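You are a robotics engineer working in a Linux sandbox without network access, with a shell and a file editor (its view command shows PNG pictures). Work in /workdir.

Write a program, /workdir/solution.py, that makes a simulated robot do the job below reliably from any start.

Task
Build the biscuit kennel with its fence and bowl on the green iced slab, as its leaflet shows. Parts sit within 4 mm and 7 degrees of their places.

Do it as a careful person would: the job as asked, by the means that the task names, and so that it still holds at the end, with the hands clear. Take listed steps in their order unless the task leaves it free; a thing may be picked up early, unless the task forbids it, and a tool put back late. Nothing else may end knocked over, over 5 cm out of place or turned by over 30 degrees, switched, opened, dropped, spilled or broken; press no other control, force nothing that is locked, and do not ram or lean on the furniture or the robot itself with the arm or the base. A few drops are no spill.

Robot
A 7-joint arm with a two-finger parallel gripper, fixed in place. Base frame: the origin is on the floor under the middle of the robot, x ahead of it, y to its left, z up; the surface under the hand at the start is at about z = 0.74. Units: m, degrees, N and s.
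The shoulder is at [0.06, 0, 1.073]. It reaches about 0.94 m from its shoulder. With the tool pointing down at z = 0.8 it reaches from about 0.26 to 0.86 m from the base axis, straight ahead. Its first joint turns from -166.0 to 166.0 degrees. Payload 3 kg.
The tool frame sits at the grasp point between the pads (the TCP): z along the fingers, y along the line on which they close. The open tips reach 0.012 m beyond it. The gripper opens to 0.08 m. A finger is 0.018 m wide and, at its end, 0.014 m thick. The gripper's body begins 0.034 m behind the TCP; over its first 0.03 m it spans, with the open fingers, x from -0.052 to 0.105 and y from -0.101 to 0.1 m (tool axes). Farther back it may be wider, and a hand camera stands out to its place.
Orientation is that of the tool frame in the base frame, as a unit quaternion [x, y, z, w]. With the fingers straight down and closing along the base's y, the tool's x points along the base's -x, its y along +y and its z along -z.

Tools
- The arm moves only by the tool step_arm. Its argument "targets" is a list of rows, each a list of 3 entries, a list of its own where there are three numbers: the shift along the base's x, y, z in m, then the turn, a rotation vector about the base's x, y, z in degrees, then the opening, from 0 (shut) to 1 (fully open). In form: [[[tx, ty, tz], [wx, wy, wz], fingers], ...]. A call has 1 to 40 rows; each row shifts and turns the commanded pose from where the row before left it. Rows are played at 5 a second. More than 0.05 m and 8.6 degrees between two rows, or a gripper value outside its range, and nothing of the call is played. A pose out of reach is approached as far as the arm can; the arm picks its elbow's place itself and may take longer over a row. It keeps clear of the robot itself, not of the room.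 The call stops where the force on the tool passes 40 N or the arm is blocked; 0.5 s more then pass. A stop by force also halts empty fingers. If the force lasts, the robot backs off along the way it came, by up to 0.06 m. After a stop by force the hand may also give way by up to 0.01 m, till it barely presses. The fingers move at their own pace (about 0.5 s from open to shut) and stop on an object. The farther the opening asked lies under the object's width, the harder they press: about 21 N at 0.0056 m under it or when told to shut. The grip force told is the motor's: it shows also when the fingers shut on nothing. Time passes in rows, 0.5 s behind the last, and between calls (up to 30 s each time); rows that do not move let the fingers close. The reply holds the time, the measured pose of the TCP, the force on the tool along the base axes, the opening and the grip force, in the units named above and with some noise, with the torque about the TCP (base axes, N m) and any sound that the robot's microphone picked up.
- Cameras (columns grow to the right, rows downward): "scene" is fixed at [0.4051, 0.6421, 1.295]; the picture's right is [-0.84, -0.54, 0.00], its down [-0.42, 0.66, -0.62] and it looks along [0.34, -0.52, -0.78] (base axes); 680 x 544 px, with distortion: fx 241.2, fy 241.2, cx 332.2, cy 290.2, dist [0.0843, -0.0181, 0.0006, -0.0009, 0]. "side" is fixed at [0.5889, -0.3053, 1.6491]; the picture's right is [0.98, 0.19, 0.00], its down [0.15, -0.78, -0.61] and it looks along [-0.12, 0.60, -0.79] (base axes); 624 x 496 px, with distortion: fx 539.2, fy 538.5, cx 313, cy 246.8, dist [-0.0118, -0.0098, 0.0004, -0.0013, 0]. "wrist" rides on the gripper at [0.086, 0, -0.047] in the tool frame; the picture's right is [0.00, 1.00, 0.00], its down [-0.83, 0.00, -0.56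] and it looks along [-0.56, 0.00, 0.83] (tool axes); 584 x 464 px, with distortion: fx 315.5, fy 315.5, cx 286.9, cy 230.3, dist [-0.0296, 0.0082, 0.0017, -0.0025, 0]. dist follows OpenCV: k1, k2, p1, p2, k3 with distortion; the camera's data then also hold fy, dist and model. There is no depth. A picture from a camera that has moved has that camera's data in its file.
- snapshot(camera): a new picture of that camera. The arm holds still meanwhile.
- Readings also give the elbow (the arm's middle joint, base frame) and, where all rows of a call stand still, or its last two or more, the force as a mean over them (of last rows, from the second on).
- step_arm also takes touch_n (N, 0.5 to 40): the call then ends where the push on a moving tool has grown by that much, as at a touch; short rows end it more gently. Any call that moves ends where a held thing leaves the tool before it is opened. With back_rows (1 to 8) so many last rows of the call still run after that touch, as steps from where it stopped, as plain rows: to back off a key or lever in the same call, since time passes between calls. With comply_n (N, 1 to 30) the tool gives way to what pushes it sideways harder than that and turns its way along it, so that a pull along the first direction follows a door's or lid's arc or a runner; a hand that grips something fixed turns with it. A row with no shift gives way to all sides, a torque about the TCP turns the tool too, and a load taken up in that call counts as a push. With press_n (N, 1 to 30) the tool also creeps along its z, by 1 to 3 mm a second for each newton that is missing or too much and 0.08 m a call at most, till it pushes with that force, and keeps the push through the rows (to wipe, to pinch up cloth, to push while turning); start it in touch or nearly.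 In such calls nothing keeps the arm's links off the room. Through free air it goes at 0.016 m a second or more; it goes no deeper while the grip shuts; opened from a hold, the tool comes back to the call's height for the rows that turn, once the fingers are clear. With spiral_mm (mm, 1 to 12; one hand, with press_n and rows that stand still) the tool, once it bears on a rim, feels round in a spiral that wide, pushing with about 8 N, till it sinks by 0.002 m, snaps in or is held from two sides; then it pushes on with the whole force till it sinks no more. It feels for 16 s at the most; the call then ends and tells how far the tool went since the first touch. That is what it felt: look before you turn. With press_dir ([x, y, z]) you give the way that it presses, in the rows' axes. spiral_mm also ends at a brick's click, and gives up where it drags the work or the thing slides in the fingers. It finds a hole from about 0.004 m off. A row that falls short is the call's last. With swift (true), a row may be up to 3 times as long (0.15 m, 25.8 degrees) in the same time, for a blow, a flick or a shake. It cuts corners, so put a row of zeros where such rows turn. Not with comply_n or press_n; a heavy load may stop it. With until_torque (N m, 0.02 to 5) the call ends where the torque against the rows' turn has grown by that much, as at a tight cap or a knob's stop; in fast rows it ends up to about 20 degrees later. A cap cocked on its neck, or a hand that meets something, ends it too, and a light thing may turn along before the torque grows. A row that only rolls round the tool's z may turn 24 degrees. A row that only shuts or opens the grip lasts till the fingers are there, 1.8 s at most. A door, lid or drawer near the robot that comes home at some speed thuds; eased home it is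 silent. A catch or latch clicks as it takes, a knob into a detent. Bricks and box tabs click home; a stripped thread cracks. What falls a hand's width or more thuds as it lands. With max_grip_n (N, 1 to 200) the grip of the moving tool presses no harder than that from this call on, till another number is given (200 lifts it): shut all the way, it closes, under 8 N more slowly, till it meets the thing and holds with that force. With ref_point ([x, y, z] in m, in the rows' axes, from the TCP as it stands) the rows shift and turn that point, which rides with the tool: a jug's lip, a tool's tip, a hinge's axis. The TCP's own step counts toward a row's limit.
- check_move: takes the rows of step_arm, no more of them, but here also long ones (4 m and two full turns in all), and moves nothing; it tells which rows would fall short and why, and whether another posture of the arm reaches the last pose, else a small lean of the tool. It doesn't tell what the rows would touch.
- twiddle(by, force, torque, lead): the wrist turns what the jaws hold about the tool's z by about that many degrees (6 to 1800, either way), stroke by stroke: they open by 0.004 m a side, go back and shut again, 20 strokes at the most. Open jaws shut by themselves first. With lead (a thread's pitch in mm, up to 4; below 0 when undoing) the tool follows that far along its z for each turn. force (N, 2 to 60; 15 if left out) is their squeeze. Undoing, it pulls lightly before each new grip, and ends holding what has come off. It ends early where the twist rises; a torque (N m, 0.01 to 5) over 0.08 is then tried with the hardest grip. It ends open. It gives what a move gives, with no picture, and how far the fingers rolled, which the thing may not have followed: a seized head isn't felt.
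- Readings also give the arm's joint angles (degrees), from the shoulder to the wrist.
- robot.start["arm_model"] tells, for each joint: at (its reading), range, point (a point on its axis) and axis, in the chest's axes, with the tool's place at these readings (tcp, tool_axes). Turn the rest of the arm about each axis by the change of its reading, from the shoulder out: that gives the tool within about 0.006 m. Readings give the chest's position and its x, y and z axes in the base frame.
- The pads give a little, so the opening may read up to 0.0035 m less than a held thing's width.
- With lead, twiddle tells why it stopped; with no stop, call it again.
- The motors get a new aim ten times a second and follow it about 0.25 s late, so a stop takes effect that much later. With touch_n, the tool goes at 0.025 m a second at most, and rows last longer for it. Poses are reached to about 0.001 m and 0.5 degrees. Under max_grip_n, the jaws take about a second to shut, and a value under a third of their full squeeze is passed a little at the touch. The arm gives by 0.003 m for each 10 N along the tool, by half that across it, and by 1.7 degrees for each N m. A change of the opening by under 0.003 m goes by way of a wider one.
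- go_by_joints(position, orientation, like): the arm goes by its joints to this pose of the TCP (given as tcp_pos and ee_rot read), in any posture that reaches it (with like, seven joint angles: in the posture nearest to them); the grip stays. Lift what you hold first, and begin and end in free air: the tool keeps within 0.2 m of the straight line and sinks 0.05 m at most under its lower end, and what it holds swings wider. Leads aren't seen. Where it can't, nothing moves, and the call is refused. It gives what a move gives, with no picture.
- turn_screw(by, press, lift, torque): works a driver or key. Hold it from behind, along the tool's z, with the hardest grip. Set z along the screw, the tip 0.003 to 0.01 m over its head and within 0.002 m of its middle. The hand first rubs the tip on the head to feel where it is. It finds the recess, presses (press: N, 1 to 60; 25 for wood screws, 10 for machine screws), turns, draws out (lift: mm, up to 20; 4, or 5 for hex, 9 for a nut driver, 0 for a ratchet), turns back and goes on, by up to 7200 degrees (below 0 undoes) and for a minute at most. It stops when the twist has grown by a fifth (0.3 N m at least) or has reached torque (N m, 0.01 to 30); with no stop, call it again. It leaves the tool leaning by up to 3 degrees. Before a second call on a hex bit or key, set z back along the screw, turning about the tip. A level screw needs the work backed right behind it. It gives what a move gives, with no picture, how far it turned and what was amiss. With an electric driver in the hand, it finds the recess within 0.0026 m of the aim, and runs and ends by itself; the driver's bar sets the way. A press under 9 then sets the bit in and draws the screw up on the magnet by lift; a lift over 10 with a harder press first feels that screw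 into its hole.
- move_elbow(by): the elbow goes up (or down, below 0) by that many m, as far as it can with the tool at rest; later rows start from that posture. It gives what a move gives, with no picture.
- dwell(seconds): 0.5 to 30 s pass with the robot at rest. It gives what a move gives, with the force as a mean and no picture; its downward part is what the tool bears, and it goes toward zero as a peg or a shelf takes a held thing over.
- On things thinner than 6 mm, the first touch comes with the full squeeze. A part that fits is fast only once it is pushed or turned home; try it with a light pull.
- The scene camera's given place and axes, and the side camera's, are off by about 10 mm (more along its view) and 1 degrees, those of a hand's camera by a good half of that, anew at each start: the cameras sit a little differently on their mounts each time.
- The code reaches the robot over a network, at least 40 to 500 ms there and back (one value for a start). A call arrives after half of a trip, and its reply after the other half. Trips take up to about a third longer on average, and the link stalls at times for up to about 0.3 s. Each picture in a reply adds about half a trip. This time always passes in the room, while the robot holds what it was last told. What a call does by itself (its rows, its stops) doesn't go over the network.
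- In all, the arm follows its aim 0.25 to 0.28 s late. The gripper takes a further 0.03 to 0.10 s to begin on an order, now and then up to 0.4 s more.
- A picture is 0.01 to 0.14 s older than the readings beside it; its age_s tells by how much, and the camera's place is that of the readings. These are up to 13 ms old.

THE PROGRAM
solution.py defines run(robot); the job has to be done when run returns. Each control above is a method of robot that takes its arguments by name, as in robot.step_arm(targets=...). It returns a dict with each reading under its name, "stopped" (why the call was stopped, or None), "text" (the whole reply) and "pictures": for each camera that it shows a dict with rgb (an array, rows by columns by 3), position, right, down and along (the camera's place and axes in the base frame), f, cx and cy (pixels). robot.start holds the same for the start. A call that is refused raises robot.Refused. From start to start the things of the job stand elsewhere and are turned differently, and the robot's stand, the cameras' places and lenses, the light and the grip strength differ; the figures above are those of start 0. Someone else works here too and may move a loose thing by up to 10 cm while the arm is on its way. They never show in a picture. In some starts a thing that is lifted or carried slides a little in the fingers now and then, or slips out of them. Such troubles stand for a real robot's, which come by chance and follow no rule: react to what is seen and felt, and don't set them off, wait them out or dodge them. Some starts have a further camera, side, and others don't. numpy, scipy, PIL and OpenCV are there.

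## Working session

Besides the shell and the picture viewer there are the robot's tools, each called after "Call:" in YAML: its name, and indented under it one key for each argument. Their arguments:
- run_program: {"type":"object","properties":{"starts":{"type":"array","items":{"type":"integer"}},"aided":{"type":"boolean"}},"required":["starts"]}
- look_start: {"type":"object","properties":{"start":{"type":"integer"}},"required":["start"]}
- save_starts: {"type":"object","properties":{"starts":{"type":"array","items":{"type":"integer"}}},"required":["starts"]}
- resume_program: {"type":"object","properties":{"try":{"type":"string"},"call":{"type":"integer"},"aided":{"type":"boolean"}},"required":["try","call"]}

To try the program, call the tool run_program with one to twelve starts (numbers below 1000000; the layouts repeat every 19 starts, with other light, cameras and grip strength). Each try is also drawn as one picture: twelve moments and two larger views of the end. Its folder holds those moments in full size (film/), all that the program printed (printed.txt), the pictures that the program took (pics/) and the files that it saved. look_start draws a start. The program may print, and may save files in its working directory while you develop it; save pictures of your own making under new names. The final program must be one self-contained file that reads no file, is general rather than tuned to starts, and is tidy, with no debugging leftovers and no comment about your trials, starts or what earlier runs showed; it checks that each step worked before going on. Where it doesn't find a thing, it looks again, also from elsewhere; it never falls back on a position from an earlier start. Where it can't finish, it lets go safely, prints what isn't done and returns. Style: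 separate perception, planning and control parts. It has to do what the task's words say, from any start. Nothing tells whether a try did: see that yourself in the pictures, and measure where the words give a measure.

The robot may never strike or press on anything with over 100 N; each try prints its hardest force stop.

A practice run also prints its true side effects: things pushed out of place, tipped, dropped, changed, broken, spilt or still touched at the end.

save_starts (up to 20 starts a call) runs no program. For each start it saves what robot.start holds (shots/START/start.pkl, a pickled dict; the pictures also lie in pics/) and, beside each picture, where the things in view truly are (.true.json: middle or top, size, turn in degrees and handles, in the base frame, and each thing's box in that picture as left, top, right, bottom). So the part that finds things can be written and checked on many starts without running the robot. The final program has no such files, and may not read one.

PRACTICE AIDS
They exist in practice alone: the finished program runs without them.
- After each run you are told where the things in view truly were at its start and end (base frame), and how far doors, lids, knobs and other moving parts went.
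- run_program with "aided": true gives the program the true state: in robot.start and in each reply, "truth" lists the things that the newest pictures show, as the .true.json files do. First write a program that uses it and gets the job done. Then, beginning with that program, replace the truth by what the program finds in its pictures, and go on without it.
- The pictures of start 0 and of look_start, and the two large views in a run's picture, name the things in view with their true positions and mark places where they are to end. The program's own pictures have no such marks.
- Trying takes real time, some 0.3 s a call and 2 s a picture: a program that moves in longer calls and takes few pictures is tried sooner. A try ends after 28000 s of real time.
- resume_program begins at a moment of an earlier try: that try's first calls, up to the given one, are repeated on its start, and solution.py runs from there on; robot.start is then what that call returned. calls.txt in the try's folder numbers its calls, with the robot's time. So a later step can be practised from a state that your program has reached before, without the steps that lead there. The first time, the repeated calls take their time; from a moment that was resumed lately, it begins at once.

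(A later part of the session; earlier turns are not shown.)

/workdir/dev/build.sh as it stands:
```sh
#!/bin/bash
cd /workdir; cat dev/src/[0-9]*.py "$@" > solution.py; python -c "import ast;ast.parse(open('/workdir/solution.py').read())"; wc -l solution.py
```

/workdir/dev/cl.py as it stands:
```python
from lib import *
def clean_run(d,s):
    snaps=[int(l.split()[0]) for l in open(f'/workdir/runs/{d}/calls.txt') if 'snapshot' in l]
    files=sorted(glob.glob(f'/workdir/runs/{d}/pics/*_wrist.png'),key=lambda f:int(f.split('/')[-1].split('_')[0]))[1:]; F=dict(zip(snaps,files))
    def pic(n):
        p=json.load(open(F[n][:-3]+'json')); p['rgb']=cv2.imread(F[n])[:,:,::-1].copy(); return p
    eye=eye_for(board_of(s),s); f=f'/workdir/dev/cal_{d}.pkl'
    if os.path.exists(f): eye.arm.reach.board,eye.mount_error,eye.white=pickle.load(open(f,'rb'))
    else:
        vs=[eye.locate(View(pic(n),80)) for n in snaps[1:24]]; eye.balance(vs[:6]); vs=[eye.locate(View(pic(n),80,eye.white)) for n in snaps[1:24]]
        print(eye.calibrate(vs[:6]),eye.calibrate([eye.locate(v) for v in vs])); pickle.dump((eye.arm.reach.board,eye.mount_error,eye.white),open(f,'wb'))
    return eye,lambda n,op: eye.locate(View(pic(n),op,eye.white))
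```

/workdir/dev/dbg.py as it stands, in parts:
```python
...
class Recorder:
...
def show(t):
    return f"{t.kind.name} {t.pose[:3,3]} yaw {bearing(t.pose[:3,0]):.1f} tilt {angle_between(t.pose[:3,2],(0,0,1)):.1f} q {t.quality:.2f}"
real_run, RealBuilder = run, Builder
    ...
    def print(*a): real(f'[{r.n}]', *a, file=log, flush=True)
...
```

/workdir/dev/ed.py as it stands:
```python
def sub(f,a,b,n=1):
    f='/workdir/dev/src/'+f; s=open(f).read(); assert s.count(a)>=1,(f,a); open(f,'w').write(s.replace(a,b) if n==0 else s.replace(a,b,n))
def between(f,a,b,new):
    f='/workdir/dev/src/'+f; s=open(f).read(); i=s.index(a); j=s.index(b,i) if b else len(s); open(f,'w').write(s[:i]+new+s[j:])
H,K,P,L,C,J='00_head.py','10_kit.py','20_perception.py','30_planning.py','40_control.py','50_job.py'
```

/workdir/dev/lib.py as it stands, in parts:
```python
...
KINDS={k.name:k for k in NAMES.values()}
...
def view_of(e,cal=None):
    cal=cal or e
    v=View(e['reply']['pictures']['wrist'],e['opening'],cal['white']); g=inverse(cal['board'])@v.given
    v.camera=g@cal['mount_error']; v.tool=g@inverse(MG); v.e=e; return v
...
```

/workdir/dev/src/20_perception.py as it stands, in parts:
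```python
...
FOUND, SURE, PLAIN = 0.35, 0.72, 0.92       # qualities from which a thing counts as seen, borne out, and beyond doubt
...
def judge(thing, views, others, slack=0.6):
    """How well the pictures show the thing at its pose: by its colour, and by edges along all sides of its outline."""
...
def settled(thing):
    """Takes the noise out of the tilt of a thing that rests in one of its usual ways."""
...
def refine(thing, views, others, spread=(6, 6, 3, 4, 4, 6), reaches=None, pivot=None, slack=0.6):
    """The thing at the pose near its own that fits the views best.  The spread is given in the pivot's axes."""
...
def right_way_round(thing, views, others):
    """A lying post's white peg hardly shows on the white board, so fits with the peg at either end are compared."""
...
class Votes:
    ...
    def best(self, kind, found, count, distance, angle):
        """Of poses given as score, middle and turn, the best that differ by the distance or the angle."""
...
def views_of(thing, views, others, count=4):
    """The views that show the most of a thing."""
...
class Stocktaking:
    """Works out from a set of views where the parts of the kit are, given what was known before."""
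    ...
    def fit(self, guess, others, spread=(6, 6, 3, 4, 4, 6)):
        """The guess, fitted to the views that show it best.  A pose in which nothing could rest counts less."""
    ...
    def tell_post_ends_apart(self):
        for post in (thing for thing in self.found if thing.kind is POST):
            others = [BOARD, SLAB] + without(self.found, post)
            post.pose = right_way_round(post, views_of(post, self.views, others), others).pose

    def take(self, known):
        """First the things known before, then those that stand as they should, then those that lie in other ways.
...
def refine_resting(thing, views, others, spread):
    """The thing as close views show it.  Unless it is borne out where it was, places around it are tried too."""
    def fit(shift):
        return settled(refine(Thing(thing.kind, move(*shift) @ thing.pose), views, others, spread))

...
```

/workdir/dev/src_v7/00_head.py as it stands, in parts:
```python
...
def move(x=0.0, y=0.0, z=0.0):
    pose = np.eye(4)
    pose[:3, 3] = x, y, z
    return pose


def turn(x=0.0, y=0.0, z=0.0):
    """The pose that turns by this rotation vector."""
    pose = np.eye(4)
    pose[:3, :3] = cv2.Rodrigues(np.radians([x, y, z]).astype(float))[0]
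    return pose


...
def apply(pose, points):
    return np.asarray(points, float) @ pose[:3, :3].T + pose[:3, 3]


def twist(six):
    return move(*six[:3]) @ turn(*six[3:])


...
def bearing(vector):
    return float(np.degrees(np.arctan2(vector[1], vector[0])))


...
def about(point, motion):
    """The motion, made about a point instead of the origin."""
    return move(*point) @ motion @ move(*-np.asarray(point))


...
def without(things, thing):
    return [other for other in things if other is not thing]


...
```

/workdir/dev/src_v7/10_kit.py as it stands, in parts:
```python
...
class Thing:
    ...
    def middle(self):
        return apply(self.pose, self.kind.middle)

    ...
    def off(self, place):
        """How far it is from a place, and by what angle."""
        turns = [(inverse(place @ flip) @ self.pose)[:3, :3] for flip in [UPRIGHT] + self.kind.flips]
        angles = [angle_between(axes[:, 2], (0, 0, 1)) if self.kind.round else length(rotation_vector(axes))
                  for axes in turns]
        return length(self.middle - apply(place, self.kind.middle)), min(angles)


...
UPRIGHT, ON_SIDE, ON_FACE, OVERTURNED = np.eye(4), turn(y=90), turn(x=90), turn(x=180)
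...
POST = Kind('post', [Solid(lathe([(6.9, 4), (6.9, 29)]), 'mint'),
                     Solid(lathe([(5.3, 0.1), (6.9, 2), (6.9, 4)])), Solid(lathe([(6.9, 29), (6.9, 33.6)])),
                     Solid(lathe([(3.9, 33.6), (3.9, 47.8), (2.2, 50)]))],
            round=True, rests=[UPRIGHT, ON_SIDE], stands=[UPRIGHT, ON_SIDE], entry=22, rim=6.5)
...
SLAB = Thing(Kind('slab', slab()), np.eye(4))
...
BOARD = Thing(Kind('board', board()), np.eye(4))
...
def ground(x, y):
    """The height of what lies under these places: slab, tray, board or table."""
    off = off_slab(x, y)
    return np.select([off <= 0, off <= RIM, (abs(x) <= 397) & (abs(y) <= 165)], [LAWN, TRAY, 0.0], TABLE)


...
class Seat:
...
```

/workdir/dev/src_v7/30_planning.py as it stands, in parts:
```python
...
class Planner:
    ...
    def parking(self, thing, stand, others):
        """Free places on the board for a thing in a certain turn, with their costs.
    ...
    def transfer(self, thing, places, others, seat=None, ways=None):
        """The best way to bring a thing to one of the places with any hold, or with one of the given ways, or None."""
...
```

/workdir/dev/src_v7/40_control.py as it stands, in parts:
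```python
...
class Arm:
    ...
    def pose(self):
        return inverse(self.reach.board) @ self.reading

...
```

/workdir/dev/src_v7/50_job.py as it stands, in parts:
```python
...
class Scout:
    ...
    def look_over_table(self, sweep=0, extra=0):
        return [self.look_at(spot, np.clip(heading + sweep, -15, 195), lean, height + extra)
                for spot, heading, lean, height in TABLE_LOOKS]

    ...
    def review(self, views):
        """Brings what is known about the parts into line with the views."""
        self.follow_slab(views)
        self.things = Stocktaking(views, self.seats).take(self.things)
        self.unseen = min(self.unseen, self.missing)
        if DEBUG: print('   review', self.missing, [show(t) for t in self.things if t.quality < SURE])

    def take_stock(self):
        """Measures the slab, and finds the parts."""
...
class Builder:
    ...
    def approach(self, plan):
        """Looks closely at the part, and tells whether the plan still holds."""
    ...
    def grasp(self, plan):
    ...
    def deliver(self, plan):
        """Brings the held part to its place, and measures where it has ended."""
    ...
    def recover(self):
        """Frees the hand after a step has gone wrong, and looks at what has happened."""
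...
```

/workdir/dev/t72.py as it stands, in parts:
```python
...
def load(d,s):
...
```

```bash
cd /workdir/dev; sed -n 155,300p src/30_planning.py; sed -n 332,402p src/30_planning.py; sed -n 432,546p src/30_planning.py
```

```text
@dataclass
class Hold:
    """A way to hold a part."""
    cost: float
    pose: np.ndarray                # the tool in the part's frame
    width: float                    # of the part between the pads
    play: float = WIDE_PLAY

    def opening(self, extra=0.0):
        return min(self.width + self.play + extra, 80)

    @property
    def leaving(self):
        return min(self.width + min(self.play, LEAVING_PLAY), 80)


def usual_holds(kind):
    """Holds for a part that stands as it came, each as its cost and its pose, and the part's width there."""
    if kind in GABLES:
        return [(abs(a) / 20 + abs(x) / 20 + (z > 81), pointing((x, 0, z), 0, a)) for a in LEANS[:11]
                for x, z in ((0, 81), (0, 88), (12, 81), (-12, 81), (24, 73), (-24, 73))], 8
    if kind is WALL:
        return [(abs(a) / 20 + abs(x) / 12, pointing((x, 0, 52), 0, a))
                for a in LEANS + (-45,) for x in (0, -18, 18, -36, 36)], 8
    if kind is ROOF:
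        return [(abs(a) / 20 + back / 2, turn(z=heading) @ pointing((back, 0, knob_height(a)), 0, a) @ move(z=-2.5))
                for a in LEANS for heading in range(0, 180, 15) for back in ((0, 4) if a > 30 else (0,))], 18
    if kind is STICK:
        return [(abs(a) / 20 + up / 10 + (up > 9) + abs(x) / 12, ON_SIDE.T @ pointing((x, 0, up), 0, a))
                for a in LEANS[:9] for up in (6, 8.5, 10) for x in (0, 20, -20, 40, -40)], 12
    if kind is BOWL:
        return [(abs(a) / 20 + (z - 17.5) / 1.5, pointing((0, 0, z), 0, a) @ move(z=-2.5))
                for a in LEANS + (55, 65) for z in (17.5, 18.7, 20, 22)], 32
    if kind is POST:
        return [(abs(a) / 25 + z / 20, pointing((0, 0, z), 0, a) @ move(z=-2.5 - back))
                for a in LEANS + (52, 60, 68, 76) for z, back in ((27, 0), (33, 0), (28, 5))], 14
    return [(abs(a) / 20 + up / 6 + abs(x) / 14, pointing((x, 0, up), 0, a))
            for a in LEANS[:9] for up in (3, 6.5, 9.5) for x in (0, 14, -14, 28, -28, 42, -42)], 22


def knob_height(lean):
    return 8 + 9.5 * np.cos(np.radians(lean)) + 9 * abs(np.sin(np.radians(lean)))


def tip_holds(lying, sites, width, depths, leans):
    """Holds for a part that lies low in a certain turn.  The pads reach a depth under a site with their lowest end."""
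    found = []
    for site, depth, lean, heading in itertools.product(sites, depths, leans, (0, 180)):
        tool = pointing((0, 0, 0), heading, lean)
        lowest = apply(tool, (-9 * np.sign(lean), 0, 12))
        place = apply(lying, site) - lowest - (0, 0, depth)
        cost = 3 + (max(depths) - depth) / 2 + abs(apply(lying, np.subtract(site, sites[0]))[0]) / 30
        found.append(Hold(cost, lying.T @ move(*place) @ tool, width))
    return found


def fallen_holds(kind):
    """Holds for a part that has fallen over."""
    steep = 0, -22, -30, 30, 38, 45, 49, 60
    if kind in GABLES:
        return tip_holds(ON_FACE, [(46.5, 3.8, 34.3), (-46.5, 3.8, 34.3)], 68.2, (5, 2.5), steep)
    if kind is WALL:
        return tip_holds(ON_FACE, [(x, 3.8, 31) for x in (0, 22, -22, 50, -50)], 61.6, (5, 2.5), steep)
    if kind is ROOF:
        flat = [hold for lying, z in ((turn(z=90), 6), (turn(z=90) @ OVERTURNED, 0))
                for hold in tip_holds(lying, [(0, y, z) for y in (0, 45, -45)], 65.6, (4.2, 2.5), steep)]
        on_knob = turn(z=90) @ ROOF.rests[1]
        return flat + tip_holds(on_knob, [(0, y, 3) for y in (0, 40, -40, 46, -46)], 58, (17,), steep)
    if kind is STICK:
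        return tip_holds(ON_SIDE, [(0, 0, z) for z in sorted(range(-56, 57, 7), key=abs)], 12, (4.4,), steep[:5])
    if kind is POST:
        return (tip_holds(ON_SIDE, [(0, 0, z) for z in (28, 20, 12, 6)], 14, (5.4, 3.5), steep)
                + tip_holds(ON_SIDE, [(0, 0, 44)], 7.8, (4.5,), (0, 20))
                + tip_holds(turn(z=90) @ ON_SIDE, [(0, y, 25) for y in (0, 5, -5)], 50, (5.4,), (0, 15, -15)))
    if kind is BOWL:
        return (tip_holds(ON_SIDE, [(0, 0, 9)], 32, (9, 5), steep)
                + tip_holds(OVERTURNED, [(0, 0, 0)], 32, (12,), steep)
                + tip_holds(turn(z=90) @ ON_SIDE, [(-10, 0, 9)], 18, (10,), (0, 15, -15)))
    return (tip_holds(ON_FACE, [(x, 10.8, 0) for x in (0, 20, -20, 40, -40)], 8, (10,), (0, 20, -20))
            + tip_holds(UPRIGHT, [(x, 0, 3.8) for x in (0, 25, -25, 42, -42)], 22, (5,), steep[3:]))


@cache
def holds(kind):
    """All ways to hold a kind of part that keep the hand clear of it, the cheapest first."""
    ways, width = usual_holds(kind)
    found = [Hold(cost, pose, width) for cost, pose in ways] + fallen_holds(kind)
    for hold in found:
        points = apply(inverse(hold.pose), kind.cloud)
        hold.cost += 2 * crowding(finger_gap(points, hold.opening()), hand_gap(points))
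    found += [replace(hold, cost=hold.cost + 4, play=TIGHT_PLAY) for hold in found]
    return sorted((hold for hold in found if hold.cost < np.inf), key=lambda hold: hold.cost)


def equals(kind, pose, cost=0.0, leaning=False):
    """The poses that are as good as this one, with their costs.  A gable may lean a little in its rack or clips."""
    poses = [pose @ flip for flip in [UPRIGHT] + kind.flips]
    if kind.round:
        poses = [one @ turn(z=spin) for one in poses for spin in range(0, 360, 15)]
    leaning = leaning and kind in GABLES and pose[2, 2] > 0.98
    tilts = (0, 1.5, -1.5, 3, -3, 4.5, -4.5, 6, -6, 7, -7, 8, -8) if leaning else (0,)
    return [(cost + 0.5 * abs(tilt), one @ turn(x=tilt)) for tilt in tilts for one in poses]


def holds_on_floor(kind, *turns):
    """The holds that the hand can have on a part that rests on a flat floor in each of these turns."""
    found = holds(kind)
    for turned in (frame(pose[:3, :3], (0, 0, 0)) for pose in turns):
        resting = move(0, -1000, TABLE - apply(turned, kind.corners)[:, 2].min()) @ turned
        poses = np.array([pose for _, pose in equals(kind, resting)])
        found = [hold for hold in found if over_ground(poses @ hold.pose, hold.leaving).any()]
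    return found


def toppled(thing):
    """The thing as it lies once it has tipped upright about its foot."""
    corners = apply(thing.pose, thing.kind.corners)
    return Thing(thing.kind, about(corners[corners[:, 2].argmin()], swing(thing.pose[:3, 2], (0, 0, 1))) @ thing.pose)


def spare_parts(seat, seats, things):
    """The things of the seat's kind that have no seat yet."""
    return [thing for thing in things if thing.kind is seat.kind and not any(other.takes(thing) for other in seats)]


@dataclass
class Transfer:
    """How to take a thing and where to put it."""
    cost: float
    thing: Thing
    hold: Hold
    pick: np.ndarray                # the tool in the frame of the thing as it stands
    opening: float
    place: np.ndarray               # the part in the board frame
    places: list                    # all that it could go to, with their costs
    seat: Seat                      # None if the part is only set down


@dataclass
class Drag:
    """How to draw a thing out into the open, with the shut fingers pressed on its top."""
    thing: Thing
    pick: np.ndarray                # the tool in the frame of the thing
    path: list                      # poses of the thing
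    opening, seat = 0.0, None
class Planner:
    def __init__(self, reach):
        self.reach = reach
        self.hemmed_in = None       # the place of a part that is being freed
        self.drags = 0              # how many have been tried since a part was last lifted
        self.failures = []          # tool poses at which taking a part has gone wrong

    # ---- What to move next

    def next_transfer(self, seat, seats, things):
        """The transfer that fills the seat or, failing that, helps toward it.

        What has fallen on the slab is taken first, while there is most room around it.
        """
        def urgent(thing):
            hemmed_in = self.hemmed_in is not None and length(thing.middle - self.hemmed_in) < 15
            return hemmed_in or off_slab(*thing.middle[:2]) < 15 and not any(other.takes(thing) for other in seats)

        built = [thing for other in seats[:seats.index(seat)] for thing in things if other.takes(thing)]
        movable = [thing for thing in things if thing not in built]
        strays = sorted(filter(urgent, movable), key=lambda thing: -thing.middle[2])
        plans = (plan for parts in [[stray] for stray in strays] + [spare_parts(seat, seats, things)]
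                 for plan in self.proposals(seat, parts, movable, built))
        return next(filter(None, plans), None)

    def proposals(self, seat, parts, movable, built):
        """Transfers that move one of the parts or make room for that, each if it is possible, the most direct first."""
        things = movable + built

        def to_seat(part, others):
            places = equals(seat.kind, move(z=seat.drop) @ seat.pose, leaning=True)
            return self.transfer(part, places, others, seat) if part.kind is seat.kind else None

        def aside(thing):
            return self.set_aside(thing, without(things, thing))

        def blockers(part):
            rest = without(movable, part)
            return in_the_way(part, rest) + in_the_way(Thing(seat.kind, seat.pose), rest)

        def making_room_for(way):
            for part in parts:
                neighbours = [other for other in without(movable, part) if length(other.middle - part.middle) < 200]
                if neighbours and way(part, built):
                    for neighbour in sorted(neighbours, key=lambda other: length(other.middle - part.middle))[:4]:
                        if way(part, without(without(things, part), neighbour)):
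                            yield aside(neighbour)

        parts = sorted(parts, key=lambda part: (len(blockers(part)), part.off(seat.pose)[0]))
        for candidate in parts:
            for blocker in blockers(candidate):
                yield from map(aside, in_the_way(blocker, without(movable, blocker)) + [blocker])
            yield to_seat(candidate, without(things, candidate))
        yield from making_room_for(to_seat)
        yield from map(aside, parts)
        yield from making_room_for(self.set_aside)
        for part in parts:
            if self.drags < 5 and (drag := self.drag(part, without(things, part))):
                self.hemmed_in, self.drags = apply(drag.path[-1], part.kind.middle), self.drags + 1
                yield drag
        for part in parts:
            if built and part.quality > 0.6 and self.set_aside(part, without(movable, part)):
                self.hemmed_in = part.middle
                yield aside(built[-1])

    def set_aside(self, thing, others):
        """The best way to set a thing down at a free place, in the handiest turn that it can be brought into."""
        plans = (self.transfer(thing, self.parking(thing, stand, others), others) for stand in thing.kind.stands)
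        return next(filter(None, plans), None) if self.can_take(thing, others) else None

    def drag(self, thing, others):
    def place_for(self, held, hold, places, others):
        """The best of the places for the thing in the fingers, as it is held now, or None."""
        return self.putting(held.kind, places, replace(hold, pose=inverse(held.pose)), Obstacles(others))[1]

    def wiggle(self, thing, tool, opening, others):
        """By what angle a held thing that sticks may be twisted to and fro about the vertical."""
        obstacles = Obstacles(others)
        for angle in (20, 10, 5) * (thing.kind in (BOWL, POST)):
            ends = [about(thing.middle, turn(z=way * angle)) @ tool for way in (-1, 1)]
            if all(self.reach.strain(end) + crowding(*obstacles.gaps(end, opening)) < np.inf for end in ends):
                return angle
        return 1.5

    def parking(self, thing, stand, others):
        """Free places on the board for a thing in a certain turn, with their costs.

        Where the turn is only a step toward a handier one, the cost of the next step counts as well.
        """
        def standing(spot, heading, turned):
            floor = apply(turned, kind.corners - kind.middle)[:, 2].min()
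            return move(*spot[:2], -floor) @ turn(z=heading) @ turned @ move(*-kind.middle)

        def headings(turned, span):
            return range(0, 1 if kind.round and turned is UPRIGHT else span, 30)

        def onward(parked):
            poses = [standing(parked.middle, heading, handier[0]) for heading in headings(handier[0], 360)]
            plan = self.transfer(parked, [equal for pose in poses for equal in equals(kind, pose)], others, ways=ways)
            return plan.cost if plan else 60

        kind, obstacles, found, tried = thing.kind, Obstacles(others, lowest=1), [], []
        topples = kind.topples and stand is kind.stands[1]
        handier = [other for other, this in zip(kind.stands, kind.stands[1:]) if this is stand and not topples]
        ways = holds_on_floor(kind, stand, *handier)[:16]
        for spot in lattice((-375, -135, 0), (375, 135, 0), 15):
            away = length((spot - thing.middle)[:2])
            if away < 40 or off_slab(*spot[:2]) < 40 or self.reach.posture(pointing(spot + (0, 0, 20), 90))[0] < 20:
                continue
            for heading in headings(stand, 180 if stand is kind.stands[0] else 360):
                parked = Thing(kind, standing(spot, heading, stand))
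                resting = toppled(parked) if topples else parked
                level = (ground(*apply(resting.pose, kind.corners)[:, :2].T) == 0).all()
                if level and (gap := obstacles.gap(resting)) > 5:
                    found.append((away / 300 + (30 - gap) / 8, parked))
        for cost, parked in sorted(found, key=lambda entry: entry[0]):
            if all(np.any(np.array(parked.off(pose)) > (90, 40)) for _, pose in tried):
                tried.append((cost + (onward(parked) if handier else 0), parked.pose))
                if sum(entry[0] < 60 for entry in tried) == 14:
                    break
        tried.sort(key=lambda entry: entry[0])
        return [equal for cost, pose in tried[:14] for equal in equals(kind, pose, cost)]

    # ---- How to hold it

    def misgiving(self, tool):
        """A cost for a tool pose like those that have failed before.  After three failures it is not tried again."""
        count = sum(not far_apart(tool, failure, 25, 20) for failure in self.failures
                    if length(tool[:3, 3] - failure[:3, 3]) < 25)
        return (0, 1, 6, np.inf)[min(count, 3)]

    def cheapest(self, kind, poses, hold, obstacles, opening, heights):
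        """Of these poses of a part, the one at which the hand holds it with the least trouble, and its cost."""
        ranked, tools = [], np.array([pose for _, pose in poses]).reshape(-1, 4, 4) @ hold.pose
        for (cost, pose), tool, fit in zip(poses, tools, over_ground(tools, hold.leaving)):
            if fit:
                cost += (angle_between(tool[:3, 2], (0, 0, -1)) / 40) ** 2 + abs(self.reach.posture(tool)[2] + 20) / 400
                cost += self.misgiving(tool)
                ranked.append((cost + max(self.reach.strain(move(z=z) @ tool) for z in heights), pose))
        best = np.inf, None
        for cost, pose in sorted(ranked, key=lambda entry: entry[0]):
            if cost >= best[0]:
                break
            tool = pose @ hold.pose
            cost += crowding(*obstacles.gaps(tool, opening(tool), opening(tool) - hold.width - 4))
            if cost < best[0]:
                eye = apply(tool, CAMERA + (0, 0, -40))
                cost += 3 * hidden(eye, apply(pose, kind.core[:12]), obstacles.things).mean()
                best = min(best, (cost, pose), key=lambda entry: entry[0])
        return best

    def taking(self, thing, hold, obstacles):
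        """The best way to get a hold on a thing: its cost, the tool in the thing's frame and the opening."""
        def opening(tool):
            off_centre = (inverse(tool) @ thing.pose @ np.r_[0, 0, hold.pose[2, 3], 1])[1]
            return hold.opening(2 * abs(off_centre) if thing.kind in GABLES else 0)

        stands = equals(thing.kind, thing.pose, leaning=True)
        cost, stand = self.cheapest(thing.kind, stands, hold, obstacles, opening, (0, 20))
        if stand is None:
            return np.inf, None, None
        return cost, inverse(thing.pose) @ stand @ hold.pose, opening(stand @ hold.pose)

    def putting(self, kind, places, hold, obstacles):
        return self.cheapest(kind, places, hold, obstacles, lambda _: hold.leaving, (0, kind.entry))

    def can_take(self, thing, others):
        obstacles = Obstacles(others)
        return any(self.taking(thing, hold, obstacles)[0] < np.inf for hold in holds(thing.kind))

    def transfer(self, thing, places, others, seat=None, ways=None):
        """The best way to bring a thing to one of the places with any hold, or with one of the given ways, or None."""
        obstacles, best = Obstacles(others), None
        for hold in ways or holds(thing.kind):
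            limit = best.cost if best else np.inf
            if hold.cost >= limit:
                break
            taking, pick, opening = self.taking(thing, hold, obstacles)
            if hold.cost + taking < limit:
                putting, place = self.putting(thing.kind, places, hold, obstacles)
                if hold.cost + taking + putting < limit:
                    best = Transfer(hold.cost + taking + putting, thing, hold, pick, opening, place, places, seat)
        return best

    # ---- Where to look from, and how to get there
```

```bash
cd /workdir/dev; cat > t86.py <<'E'
from cl import *
eye,V=clean_run('025_start243',243)
rng=np.random.default_rng(0); body=POST.solids[0].middle
sets=[]
for ns in ((141,143,145,148),(334,336),(475,477),(479,481),(497,499),(502,504)):
    vs=[V(n,40) for n in ns]; t0=time.time()
    f=[t for t in Stocktaking(vs,[Seat('p',POST,np.eye(4))]*4).take([]) if abs(t.pose[2,2])<.7]
    print(ns,[show(t) for t in f],round(time.time()-t0))
    if f:
        t=max(f,key=lambda t:judge(t,vs,[BOARD,SLAB])); sets.append((ns,t,views_of(t,vs,[BOARD,SLAB]),[BOARD,SLAB]))
for f in glob.glob('lying/*.pkl'):
    d=pickle.load(open(f,'rb')); sets.append((f,Thing(POST,d['pose']),[view_of(e,d['cal']) for e in d['es']],[BOARD,SLAB]+[Thing(KINDS[n],p) for n,p in d['others']]))
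for name,t,vs,O in sets:
    res=[]
    for k in range(10):
        p=about(apply(t.pose,body),twist(rng.normal(size=6)*(2,2,1,4,4,5)))@t.pose@about(body,OVERTURNED if k%2 else UPRIGHT)
        s=refine_resting(Thing(POST,p),vs,O,(4,4,2,3,3,4)); res.append('%.0f/%.0f/%.2f'%(*s.off(t.pose),s.quality))
    print(name,res)
E
python t86.py
```

```text
(141, 143, 145, 148) ['post          at [-337.1  -68.     9.3] yaw -19.2 z [-0.93  0.33 -0.15] q 0.64'] 6
(334, 336) ['post          at [-369.9  -56.7    3.5] yaw -21.3 z [ 0.9  -0.35  0.25] q 0.72'] 5
(475, 477) [] 5
(479, 481) ['post          at [385.9 -53.2   5.7] yaw 119.8 z [-0.49  0.86  0.09] q 1.36'] 5
(497, 499) [] 2
(502, 504) [] 4
(141, 143, 145, 148) ['0/1/0.76', '17/177/0.72', '0/2/0.75', '0/1/0.78', '2/2/0.58', '17/178/0.63', '0/1/0.84', '3/10/0.80', '0/0/0.79', '0/1/0.75']
(334, 336) ['1/0/0.84', '1/0/0.83', '2/5/0.77', '2/6/0.75', '1/0/0.87', '1/1/0.83', '1/0/0.88', '2/5/0.80', '1/1/0.88', '2/6/0.81']
(479, 481) ['1/5/1.36', '1/5/1.33', '0/3/1.32', '0/5/1.37', '1/5/1.34', '1/5/1.36', '0/5/1.35', '1/5/0.86', '0/1/1.37', '0/5/1.34']
lying/015_start81_0473_0.pkl ['0/0/1.23', '0/0/1.21', '0/0/1.20', '0/0/1.21', '0/0/1.20', '0/0/1.20', '0/0/1.13', '0/0/1.21', '0/0/1.21', '0/0/1.22']
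lying/013_start63_0436_0.pkl ['0/1/1.25', '0/1/1.25', '0/1/1.18', '0/0/1.24', '0/0/1.24', '0/1/1.26', '0/0/1.20', '0/1/1.24', '0/1/1.14', '0/1/1.24']
```

```bash
cd /workdir/dev; python - <<'E'
from ed import *
between(P,'''    body = POST.solids[0].middle
''','''    best = max(fits, key=lambda fit: fit.quality)
    return best if best.quality > max(SURE, judge''','''    body = POST.solids[0].middle
    x, y, _ = apply(thing.pose, body)
    flat = move(x, y, ground(x, y) + POST.high[0]) @ turn(z=bearing(thing.pose[:3, 2]))
    poses = [flat @ turn(z=way + angle) @ ON_SIDE @ move(z=slide - body[2])
             for way, angle, slide in itertools.product((0, 180), (0, 8, -8), (0, 4, -4))]
    poses.append(thing.pose @ about(body, OVERTURNED))
    fits = [settled(refine(Thing(POST, pose), views, others, (3, 3, 1, 2, 2, 6))) for pose in poses]
''')
E
python t86.py
```

```text
(141, 143, 145, 148) ['post          at [-333.6  -67.2    6.7] yaw 166.0 z [-0.97  0.24  0.  ] q 0.64'] 7
(334, 336) ['post          at [-334.8  -67.     6.8] yaw -13.5 z [-0.97  0.23 -0.  ] q 0.72'] 5
(475, 477) [] 5
(479, 481) ['post          at [385.9 -53.2   5.7] yaw 119.8 z [-0.49  0.86  0.09] q 1.36'] 4
(497, 499) [] 1
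(502, 504) [] 2
(141, 143, 145, 148) ['0/0/0.83', '0/1/0.78', '0/0/0.87', '0/1/0.83', '0/0/0.76', '0/1/0.82', '0/0/0.80', '3/0/0.72', '0/0/0.79', '0/0/0.78']
(334, 336) ['2/0/0.98', '0/0/1.07', '2/0/1.09', '0/0/1.08', '0/0/1.08', '0/0/1.09', '1/0/1.04', '0/0/1.09', '1/0/1.04', '0/0/1.08']
(479, 481) ['1/5/1.36', '1/5/1.39', '1/5/1.37', '1/5/1.39', '1/5/1.37', '1/5/1.40', '0/5/1.35', '1/5/1.37', '0/1/1.37', '0/5/1.35']
lying/015_start81_0473_0.pkl ['0/0/1.23', '0/0/1.21', '0/0/1.20', '0/0/1.21', '0/0/1.20', '0/0/1.21', '0/0/1.21', '0/0/1.21', '0/0/1.20', '0/0/1.22']
lying/013_start63_0436_0.pkl ['0/0/1.23', '0/1/1.22', '0/1/1.18', '0/0/1.24', '0/0/1.23', '0/0/1.24', '0/0/1.20', '0/0/1.23', '0/1/1.14', '0/0/1.24']
```

```bash
cd /workdir/dev; python - <<'E'
from ed import *
between(P,'''    def tell_post_ends_apart(self):''','''    def take(self, known):''','''    def tell_post_ends_apart(self):
        for number, thing in enumerate(self.found):
            if thing.kind is POST:
                others = [BOARD, SLAB] + without(self.found, thing)
                self.found[number] = right_way_round(thing, views_of(thing, self.views, others), others)

''')
E
cat > lay.py <<'E'
plain_build = RealBuilder.build
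def laying_build(self):
    sc, pl = self.scout, self.planner
    sc.take_stock(); rng = sc.robot.rng
    def posts(): return [t for t in sc.things if t.kind is POST]
    def tell(w): [print(w, t.middle, 'axis', round(bearing(t.pose[:3, 2])), round(t.pose[2, 2], 2), 'q', round(t.quality, 2)) for t in sorted(posts(), key=lambda t: t.middle[0])]
    for _ in range(7):
        plan = None
        for post in [t for t in posts() if t.pose[2, 2] > 0.9]:
            others = without(sc.things, post)
            places = pl.parking(post, ON_SIDE, others); extra = rng.random(len(places) // 24 + 1) * 12
            if plan := pl.transfer(post, [(extra[n // 24], p) for n, (c, p) in enumerate(places)], others): break
        if not plan: break
        try:
            if self.approach(plan): self.grasp(plan); self.deliver(plan)
        except Trouble as t: print('laying', t); self.recover()
    tell('LAID')
    views = sc.look_over_table(); sc.things = []; sc.review(views); tell('SEEN')
    sc.take_stock = lambda: None
    plain_build(self)
RealBuilder.build = laying_build
E
./build.sh dev/dbg.py dev/lay.py; cat sum.sh
```

```text
2262 solution.py
for d in /workdir/runs/$1_start*; do echo "== ${d##*/} touches $(grep -c 'touch (' $d/log.txt) nudges $(grep 'touch (' $d/log.txt | grep -vc 'touch (0, 0)')"; grep "Setback\|END\|Traceback\|PARK\|DRAG\|stuck\|!!\|Not done" $d/log.txt | sed 's/; the commanded.*//' | cut -c1-150; done
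```

Call:
run_program:
  starts: [248,249,250,251,252,253]
  aided: true

```text
start 248: the program ran to its end; ended at 1528 s after 658 calls; force stops 0; side effects: none; picture: runs/026_start248/film.png
truly, at the start (base frame, m): closed biscuit gable middle [0.454, 0.557, 0.799], turned -45.0 degrees; biscuit doorway gable middle [0.401, 0.504, 0.799], turned -45.0 degrees; biscuit side wall middle [0.348, 0.451, 0.78], turned -45.0 degrees; biscuit side wall middle [0.295, 0.398, 0.78], turned -45.0 degrees; dark biscuit roof middle [0.776, 0.193, 0.761], turned -45.0 degrees; dark biscuit roof middle [0.851, 0.118, 0.761], turned -45.0 degrees; red striped ridge stick middle [0.737, 0.076, 0.763], turned 45.0 degrees; green striped fence post middle [0.583, 0.07, 0.774], turned -40.0 degrees; green striped fence post middle [0.417, 0.424, 0.774], turned 151.0 degrees; green striped fence post middle [0.491, 0.09, 0.765], turned -81.0 degrees; green striped fence post middle [0.452, 0.289, 0.774], turned 88.0 degrees; pink wafer rail middle [0.699, 0.037, 0.76], turned -45.0 degrees; pink wafer rail middle [0.66, -0.002, 0.76], turned -45.0 degrees; little carob bowl middle [0.406, 0.183, 0.75], turned 107.0 degrees
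truly, at the end (base frame, m): closed biscuit gable middle [0.6, 0.391, 0.817], turned -45.0 degrees; biscuit doorway gable middle [0.544, 0.334, 0.817], turned -45.0 degrees; biscuit side wall middle [0.6, 0.334, 0.798], turned -134.0 degrees; biscuit side wall middle [0.544, 0.39, 0.798], turned -135.0 degrees; dark biscuit roof middle [0.547, 0.388, 0.857], turned -45.0 degrees; dark biscuit roof middle [0.598, 0.338, 0.857], turned -45.0 degrees; red striped ridge stick middle [0.572, 0.362, 0.873], turned 135.0 degrees; green striped fence post middle [0.578, 0.253, 0.792], turned -56.0 degrees; green striped fence post middle [0.669, 0.231, 0.792], turned 137.0 degrees; green striped fence post middle [0.725, 0.287, 0.792], turned -99.0 degrees; green striped fence post middle [0.636, 0.196, 0.792], turned 176.0 degrees; pink wafer rail middle [0.697, 0.259, 0.805], turned 45.0 degrees; pink wafer rail middle [0.608, 0.225, 0.805], turned 135.0 degrees; little carob bowl middle [0.662, 0.291, 0.776], turned 16.0 degrees; iced lawn slab middle [0.604, 0.324, 0.763], turned -45.0 degrees; white baking board middle [0.564, 0.284, 0.751], turned -45.0 degrees

start 249: the program ran to its end; ended at 2087 s after 967 calls; force stops 0; side effects: none; picture: runs/026_start249/film.png
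truly, at the start (base frame, m): closed biscuit gable middle [0.454, 0.698, 0.799], turned -45.0 degrees; biscuit doorway gable middle [0.401, 0.645, 0.799], turned -45.0 degrees; biscuit side wall middle [0.348, 0.592, 0.78], turned -45.0 degrees; biscuit side wall middle [0.295, 0.539, 0.78], turned -45.0 degrees; dark biscuit roof middle [0.776, 0.334, 0.761], turned -45.0 degrees; dark biscuit roof middle [0.87, 0.22, 0.761], turned 91.0 degrees; red striped ridge stick middle [0.737, 0.217, 0.763], turned 45.0 degrees; green striped fence post middle [0.43, 0.313, 0.765], turned -135.0 degrees; green striped fence post middle [0.179, 0.555, 0.765], turned 140.0 degrees; green striped fence post middle [0.643, 0.246, 0.774], turned -176.0 degrees; green striped fence post middle [0.295, 0.501, 0.774], turned 127.0 degrees; pink wafer rail middle [0.699, 0.178, 0.76], turned -45.0 degrees; pink wafer rail middle [0.66, 0.14, 0.76], turned -45.0 degrees; little carob bowl middle [0.503, 0.267, 0.758], turned 7.0 degrees
truly, at the end (base frame, m): closed biscuit gable middle [0.6, 0.532, 0.817], turned -45.0 degrees; biscuit doorway gable middle [0.543, 0.475, 0.817], turned -45.0 degrees; biscuit side wall middle [0.6, 0.476, 0.798], turned -135.0 degrees; biscuit side wall middle [0.544, 0.531, 0.798], turned -135.0 degrees; dark biscuit roof middle [0.546, 0.529, 0.857], turned -45.0 degrees; dark biscuit roof middle [0.597, 0.478, 0.857], turned 135.0 degrees; red striped ridge stick middle [0.571, 0.503, 0.873], turned 135.0 degrees; green striped fence post middle [0.578, 0.395, 0.792], turned -150.0 degrees; green striped fence post middle [0.725, 0.428, 0.792], turned 95.0 degrees; green striped fence post middle [0.635, 0.338, 0.792], turned 10.0 degrees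; green striped fence post middle [0.668, 0.372, 0.792], turned 127.0 degrees; pink wafer rail middle [0.697, 0.401, 0.805], turned 45.0 degrees; pink wafer rail middle [0.606, 0.367, 0.805], turned 135.0 degrees; little carob bowl middle [0.661, 0.433, 0.776], turned 36.0 degrees; iced lawn slab middle [0.603, 0.465, 0.763], turned -45.0 degrees; white baking board middle [0.564, 0.426, 0.751], turned -45.0 degrees

start 250: the program ran to its end; ended at 129 s after 65 calls; force stops 0; side effects: none; picture: runs/026_start250/film.png
truly, at the start (base frame, m): closed biscuit gable middle [0.454, 0.557, 0.799], turned -45.0 degrees; biscuit doorway gable middle [0.401, 0.504, 0.799], turned -45.0 degrees; biscuit side wall middle [0.348, 0.451, 0.78], turned -45.0 degrees; biscuit side wall middle [0.295, 0.398, 0.78], turned -45.0 degrees; dark biscuit roof middle [0.776, 0.193, 0.761], turned -45.0 degrees; dark biscuit roof middle [0.841, 0.094, 0.761], turned 145.0 degrees; red striped ridge stick middle [0.737, 0.076, 0.763], turned 45.0 degrees; green striped fence post middle [0.507, 0.472, 0.774], turned 48.0 degrees; green striped fence post middle [0.439, 0.155, 0.765], turned 159.0 degrees; green striped fence post middle [0.459, 0.121, 0.765], turned -119.0 degrees; green striped fence post middle [0.337, 0.287, 0.774], turned 161.0 degrees; pink wafer rail middle [0.699, 0.037, 0.76], turned -45.0 degrees; pink wafer rail middle [0.66, -0.002, 0.76], turned -45.0 degrees; little carob bowl middle [0.573, 0.084, 0.758], turned -98.0 degrees; white baking board middle [0.564, 0.284, 0.751], turned -45.0 degrees; iced lawn slab middle [0.603, 0.323, 0.763], turned -45.0 degrees
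truly, at the end (base frame, m): closed biscuit gable middle [0.454, 0.557, 0.799], turned -45.0 degrees; biscuit doorway gable middle [0.401, 0.504, 0.799], turned -45.0 degrees; biscuit side wall middle [0.348, 0.451, 0.78], turned -45.0 degrees; biscuit side wall middle [0.295, 0.398, 0.78], turned -45.0 degrees; dark biscuit roof middle [0.776, 0.193, 0.761], turned -45.0 degrees; dark biscuit roof middle [0.841, 0.094, 0.761], turned 145.0 degrees; red striped ridge stick middle [0.737, 0.076, 0.763], turned 45.0 degrees; green striped fence post middle [0.507, 0.472, 0.774], turned 48.0 degrees; green striped fence post middle [0.439, 0.155, 0.765], turned 159.0 degrees; green striped fence post middle [0.459, 0.121, 0.765], turned -119.0 degrees; green striped fence post middle [0.337, 0.287, 0.774], turned 161.0 degrees; pink wafer rail middle [0.699, 0.037, 0.76], turned -45.0 degrees; pink wafer rail middle [0.66, -0.002, 0.76], turned -45.0 degrees; little carob bowl middle [0.573, 0.084, 0.758], turned -98.0 degrees; white baking board middle [0.564, 0.284, 0.751], turned -45.0 degrees; iced lawn slab middle [0.603, 0.323, 0.763], turned -45.0 degrees

start 251: the program ran to its end; ended at 2047 s after 903 calls; force stops 0; side effects: kennel post1 on the floor; picture: runs/026_start251/film.png
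truly, at the start (base frame, m): closed biscuit gable middle [0.525, 0.627, 0.799], turned -45.0 degrees; biscuit doorway gable middle [0.472, 0.574, 0.799], turned -45.0 degrees; biscuit side wall middle [0.419, 0.521, 0.78], turned -45.0 degrees; biscuit side wall middle [0.366, 0.468, 0.78], turned -45.0 degrees; dark biscuit roof middle [0.847, 0.263, 0.761], turned -45.0 degrees; dark biscuit roof middle [0.921, 0.189, 0.761], turned -45.0 degrees; red striped ridge stick middle [0.808, 0.146, 0.763], turned 45.0 degrees; green striped fence post middle [0.582, 0.196, 0.774], turned 165.0 degrees; green striped fence post middle [0.634, 0.24, 0.774], turned -134.0 degrees; green striped fence post middle [0.503, 0.612, 0.774], turned -103.0 degrees; green striped fence post middle [0.791, 0.288, 0.774], turned -156.0 degrees; pink wafer rail middle [0.769, 0.107, 0.76], turned -45.0 degrees; pink wafer rail middle [0.73, 0.069, 0.76], turned -45.0 degrees; little carob bowl middle [0.665, 0.15, 0.758], turned 84.0 degrees; white baking board middle [0.635, 0.355, 0.751], turned -45.0 degrees; iced lawn slab middle [0.674, 0.394, 0.763], turned -45.0 degrees
truly, at the end (base frame, m): closed biscuit gable middle [0.67, 0.46, 0.817], turned -45.0 degrees; biscuit doorway gable middle [0.614, 0.404, 0.817], turned -45.0 degrees; biscuit side wall middle [0.67, 0.404, 0.798], turned -135.0 degrees; biscuit side wall middle [0.613, 0.46, 0.798], turned -135.0 degrees; dark biscuit roof middle [0.617, 0.458, 0.857], turned 135.0 degrees; dark biscuit roof middle [0.668, 0.407, 0.857], turned -45.0 degrees; red striped ridge stick middle [0.642, 0.433, 0.873], turned 135.0 degrees; green striped fence post middle [0.277, 0.037, 0.007], turned -62.0 degrees; green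 striped fence post middle [0.738, 0.3, 0.792], turned -127.0 degrees; green striped fence post middle [0.647, 0.323, 0.792], turned -58.0 degrees; green striped fence post middle [0.705, 0.267, 0.792], turned -140.0 degrees; pink wafer rail middle [0.769, 0.107, 0.76], turned -45.0 degrees; pink wafer rail middle [0.73, 0.068, 0.76], turned -45.0 degrees; little carob bowl middle [0.732, 0.362, 0.776], turned -170.0 degrees; iced lawn slab middle [0.674, 0.394, 0.763], turned -45.0 degrees; white baking board middle [0.635, 0.355, 0.751], turned -45.0 degrees

start 252: the program ran to its end; ended at 1345 s after 570 calls; force stops 0; side effects: none; picture: runs/026_start252/film.png
truly, at the start (base frame, m): closed biscuit gable middle [0.525, 0.627, 0.799], turned -45.0 degrees; biscuit doorway gable middle [0.472, 0.574, 0.799], turned -45.0 degrees; biscuit side wall middle [0.419, 0.521, 0.78], turned -45.0 degrees; biscuit side wall middle [0.366, 0.468, 0.78], turned -45.0 degrees; dark biscuit roof middle [0.847, 0.263, 0.761], turned -45.0 degrees; dark biscuit roof middle [0.921, 0.189, 0.761], turned -45.0 degrees; red striped ridge stick middle [0.808, 0.146, 0.763], turned 45.0 degrees; green striped fence post middle [0.398, 0.384, 0.774], turned 140.0 degrees; green striped fence post middle [0.654, 0.209, 0.774], turned -162.0 degrees; green striped fence post middle [0.539, 0.342, 0.774], turned -112.0 degrees; green striped fence post middle [0.662, 0.113, 0.774], turned 24.0 degrees; pink wafer rail middle [0.769, 0.108, 0.76], turned -45.0 degrees; pink wafer rail middle [0.73, 0.069, 0.76], turned -45.0 degrees; little carob bowl middle [0.469, 0.304, 0.758], turned 169.0 degrees
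truly, at the end (base frame, m): closed biscuit gable middle [0.67, 0.461, 0.817], turned -45.0 degrees; biscuit doorway gable middle [0.614, 0.405, 0.817], turned -45.0 degrees; biscuit side wall middle [0.67, 0.405, 0.798], turned -135.0 degrees; biscuit side wall middle [0.613, 0.461, 0.798], turned -135.0 degrees; dark biscuit roof middle [0.616, 0.458, 0.857], turned 135.0 degrees; dark biscuit roof middle [0.667, 0.407, 0.857], turned -45.0 degrees; red striped ridge stick middle [0.643, 0.434, 0.873], turned 135.0 degrees; green striped fence post middle [0.794, 0.358, 0.792], turned 124.0 degrees; green striped fence post middle [0.705, 0.267, 0.792], turned -114.0 degrees; green striped fence post middle [0.648, 0.324, 0.792], turned -92.0 degrees; green striped fence post middle [0.739, 0.302, 0.792], turned 89.0 degrees; pink wafer rail middle [0.767, 0.33, 0.805], turned 45.0 degrees; pink wafer rail middle [0.677, 0.296, 0.805], turned 135.0 degrees; little carob bowl middle [0.731, 0.362, 0.776], turned 122.0 degrees; iced lawn slab middle [0.673, 0.395, 0.763], turned -45.0 degrees; white baking board middle [0.635, 0.355, 0.751], turned -45.0 degrees

start 253: the program ran to its end; ended at 533 s after 195 calls; force stops 0; side effects: none; picture: runs/026_start253/film.png
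truly, at the start (base frame, m): closed biscuit gable middle [0.348, 0.663, 0.799], turned -45.0 degrees; biscuit doorway gable middle [0.295, 0.61, 0.799], turned -45.0 degrees; biscuit side wall middle [0.242, 0.557, 0.78], turned -45.0 degrees; biscuit side wall middle [0.189, 0.504, 0.78], turned -45.0 degrees; dark biscuit roof middle [0.67, 0.299, 0.761], turned -45.0 degrees; dark biscuit roof middle [0.737, 0.125, 0.761], turned -45.0 degrees; red striped ridge stick middle [0.631, 0.182, 0.763], turned 45.0 degrees; green striped fence post middle [0.339, 0.312, 0.774], turned -45.0 degrees; green striped fence post middle [0.279, 0.353, 0.774], turned -69.0 degrees; green striped fence post middle [0.467, 0.195, 0.774], turned 143.0 degrees; green striped fence post middle [0.467, 0.258, 0.774], turned -32.0 degrees; pink wafer rail middle [0.592, 0.143, 0.76], turned -45.0 degrees; pink wafer rail middle [0.554, 0.104, 0.76], turned -45.0 degrees; little carob bowl middle [0.665, 0.051, 0.758], turned 120.0 degrees; white baking board middle [0.458, 0.391, 0.751], turned -45.0 degrees; iced lawn slab middle [0.497, 0.429, 0.763], turned -45.0 degrees
truly, at the end (base frame, m): closed biscuit gable middle [0.348, 0.663, 0.799], turned -45.0 degrees; biscuit doorway gable middle [0.295, 0.61, 0.799], turned -45.0 degrees; biscuit side wall middle [0.242, 0.557, 0.78], turned -45.0 degrees; biscuit side wall middle [0.189, 0.504, 0.78], turned -45.0 degrees; dark biscuit roof middle [0.67, 0.299, 0.761], turned -45.0 degrees; dark biscuit roof middle [0.737, 0.125, 0.761], turned -45.0 degrees; red striped ridge stick middle [0.631, 0.182, 0.763], turned 45.0 degrees; green striped fence post middle [0.532, 0.211, 0.756], turned -44.0 degrees; green striped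 fence post middle [0.279, 0.353, 0.774], turned -69.0 degrees; green striped fence post middle [0.765, 0.273, 0.756], turned -45.0 degrees; green striped fence post middle [0.429, 0.232, 0.756], turned -135.0 degrees; pink wafer rail middle [0.592, 0.143, 0.76], turned -45.0 degrees; pink wafer rail middle [0.554, 0.104, 0.76], turned -45.0 degrees; little carob bowl middle [0.665, 0.051, 0.758], turned 120.0 degrees; white baking board middle [0.458, 0.391, 0.751], turned -45.0 degrees; iced lawn slab middle [0.497, 0.429, 0.763], turned -45.0 degrees
```

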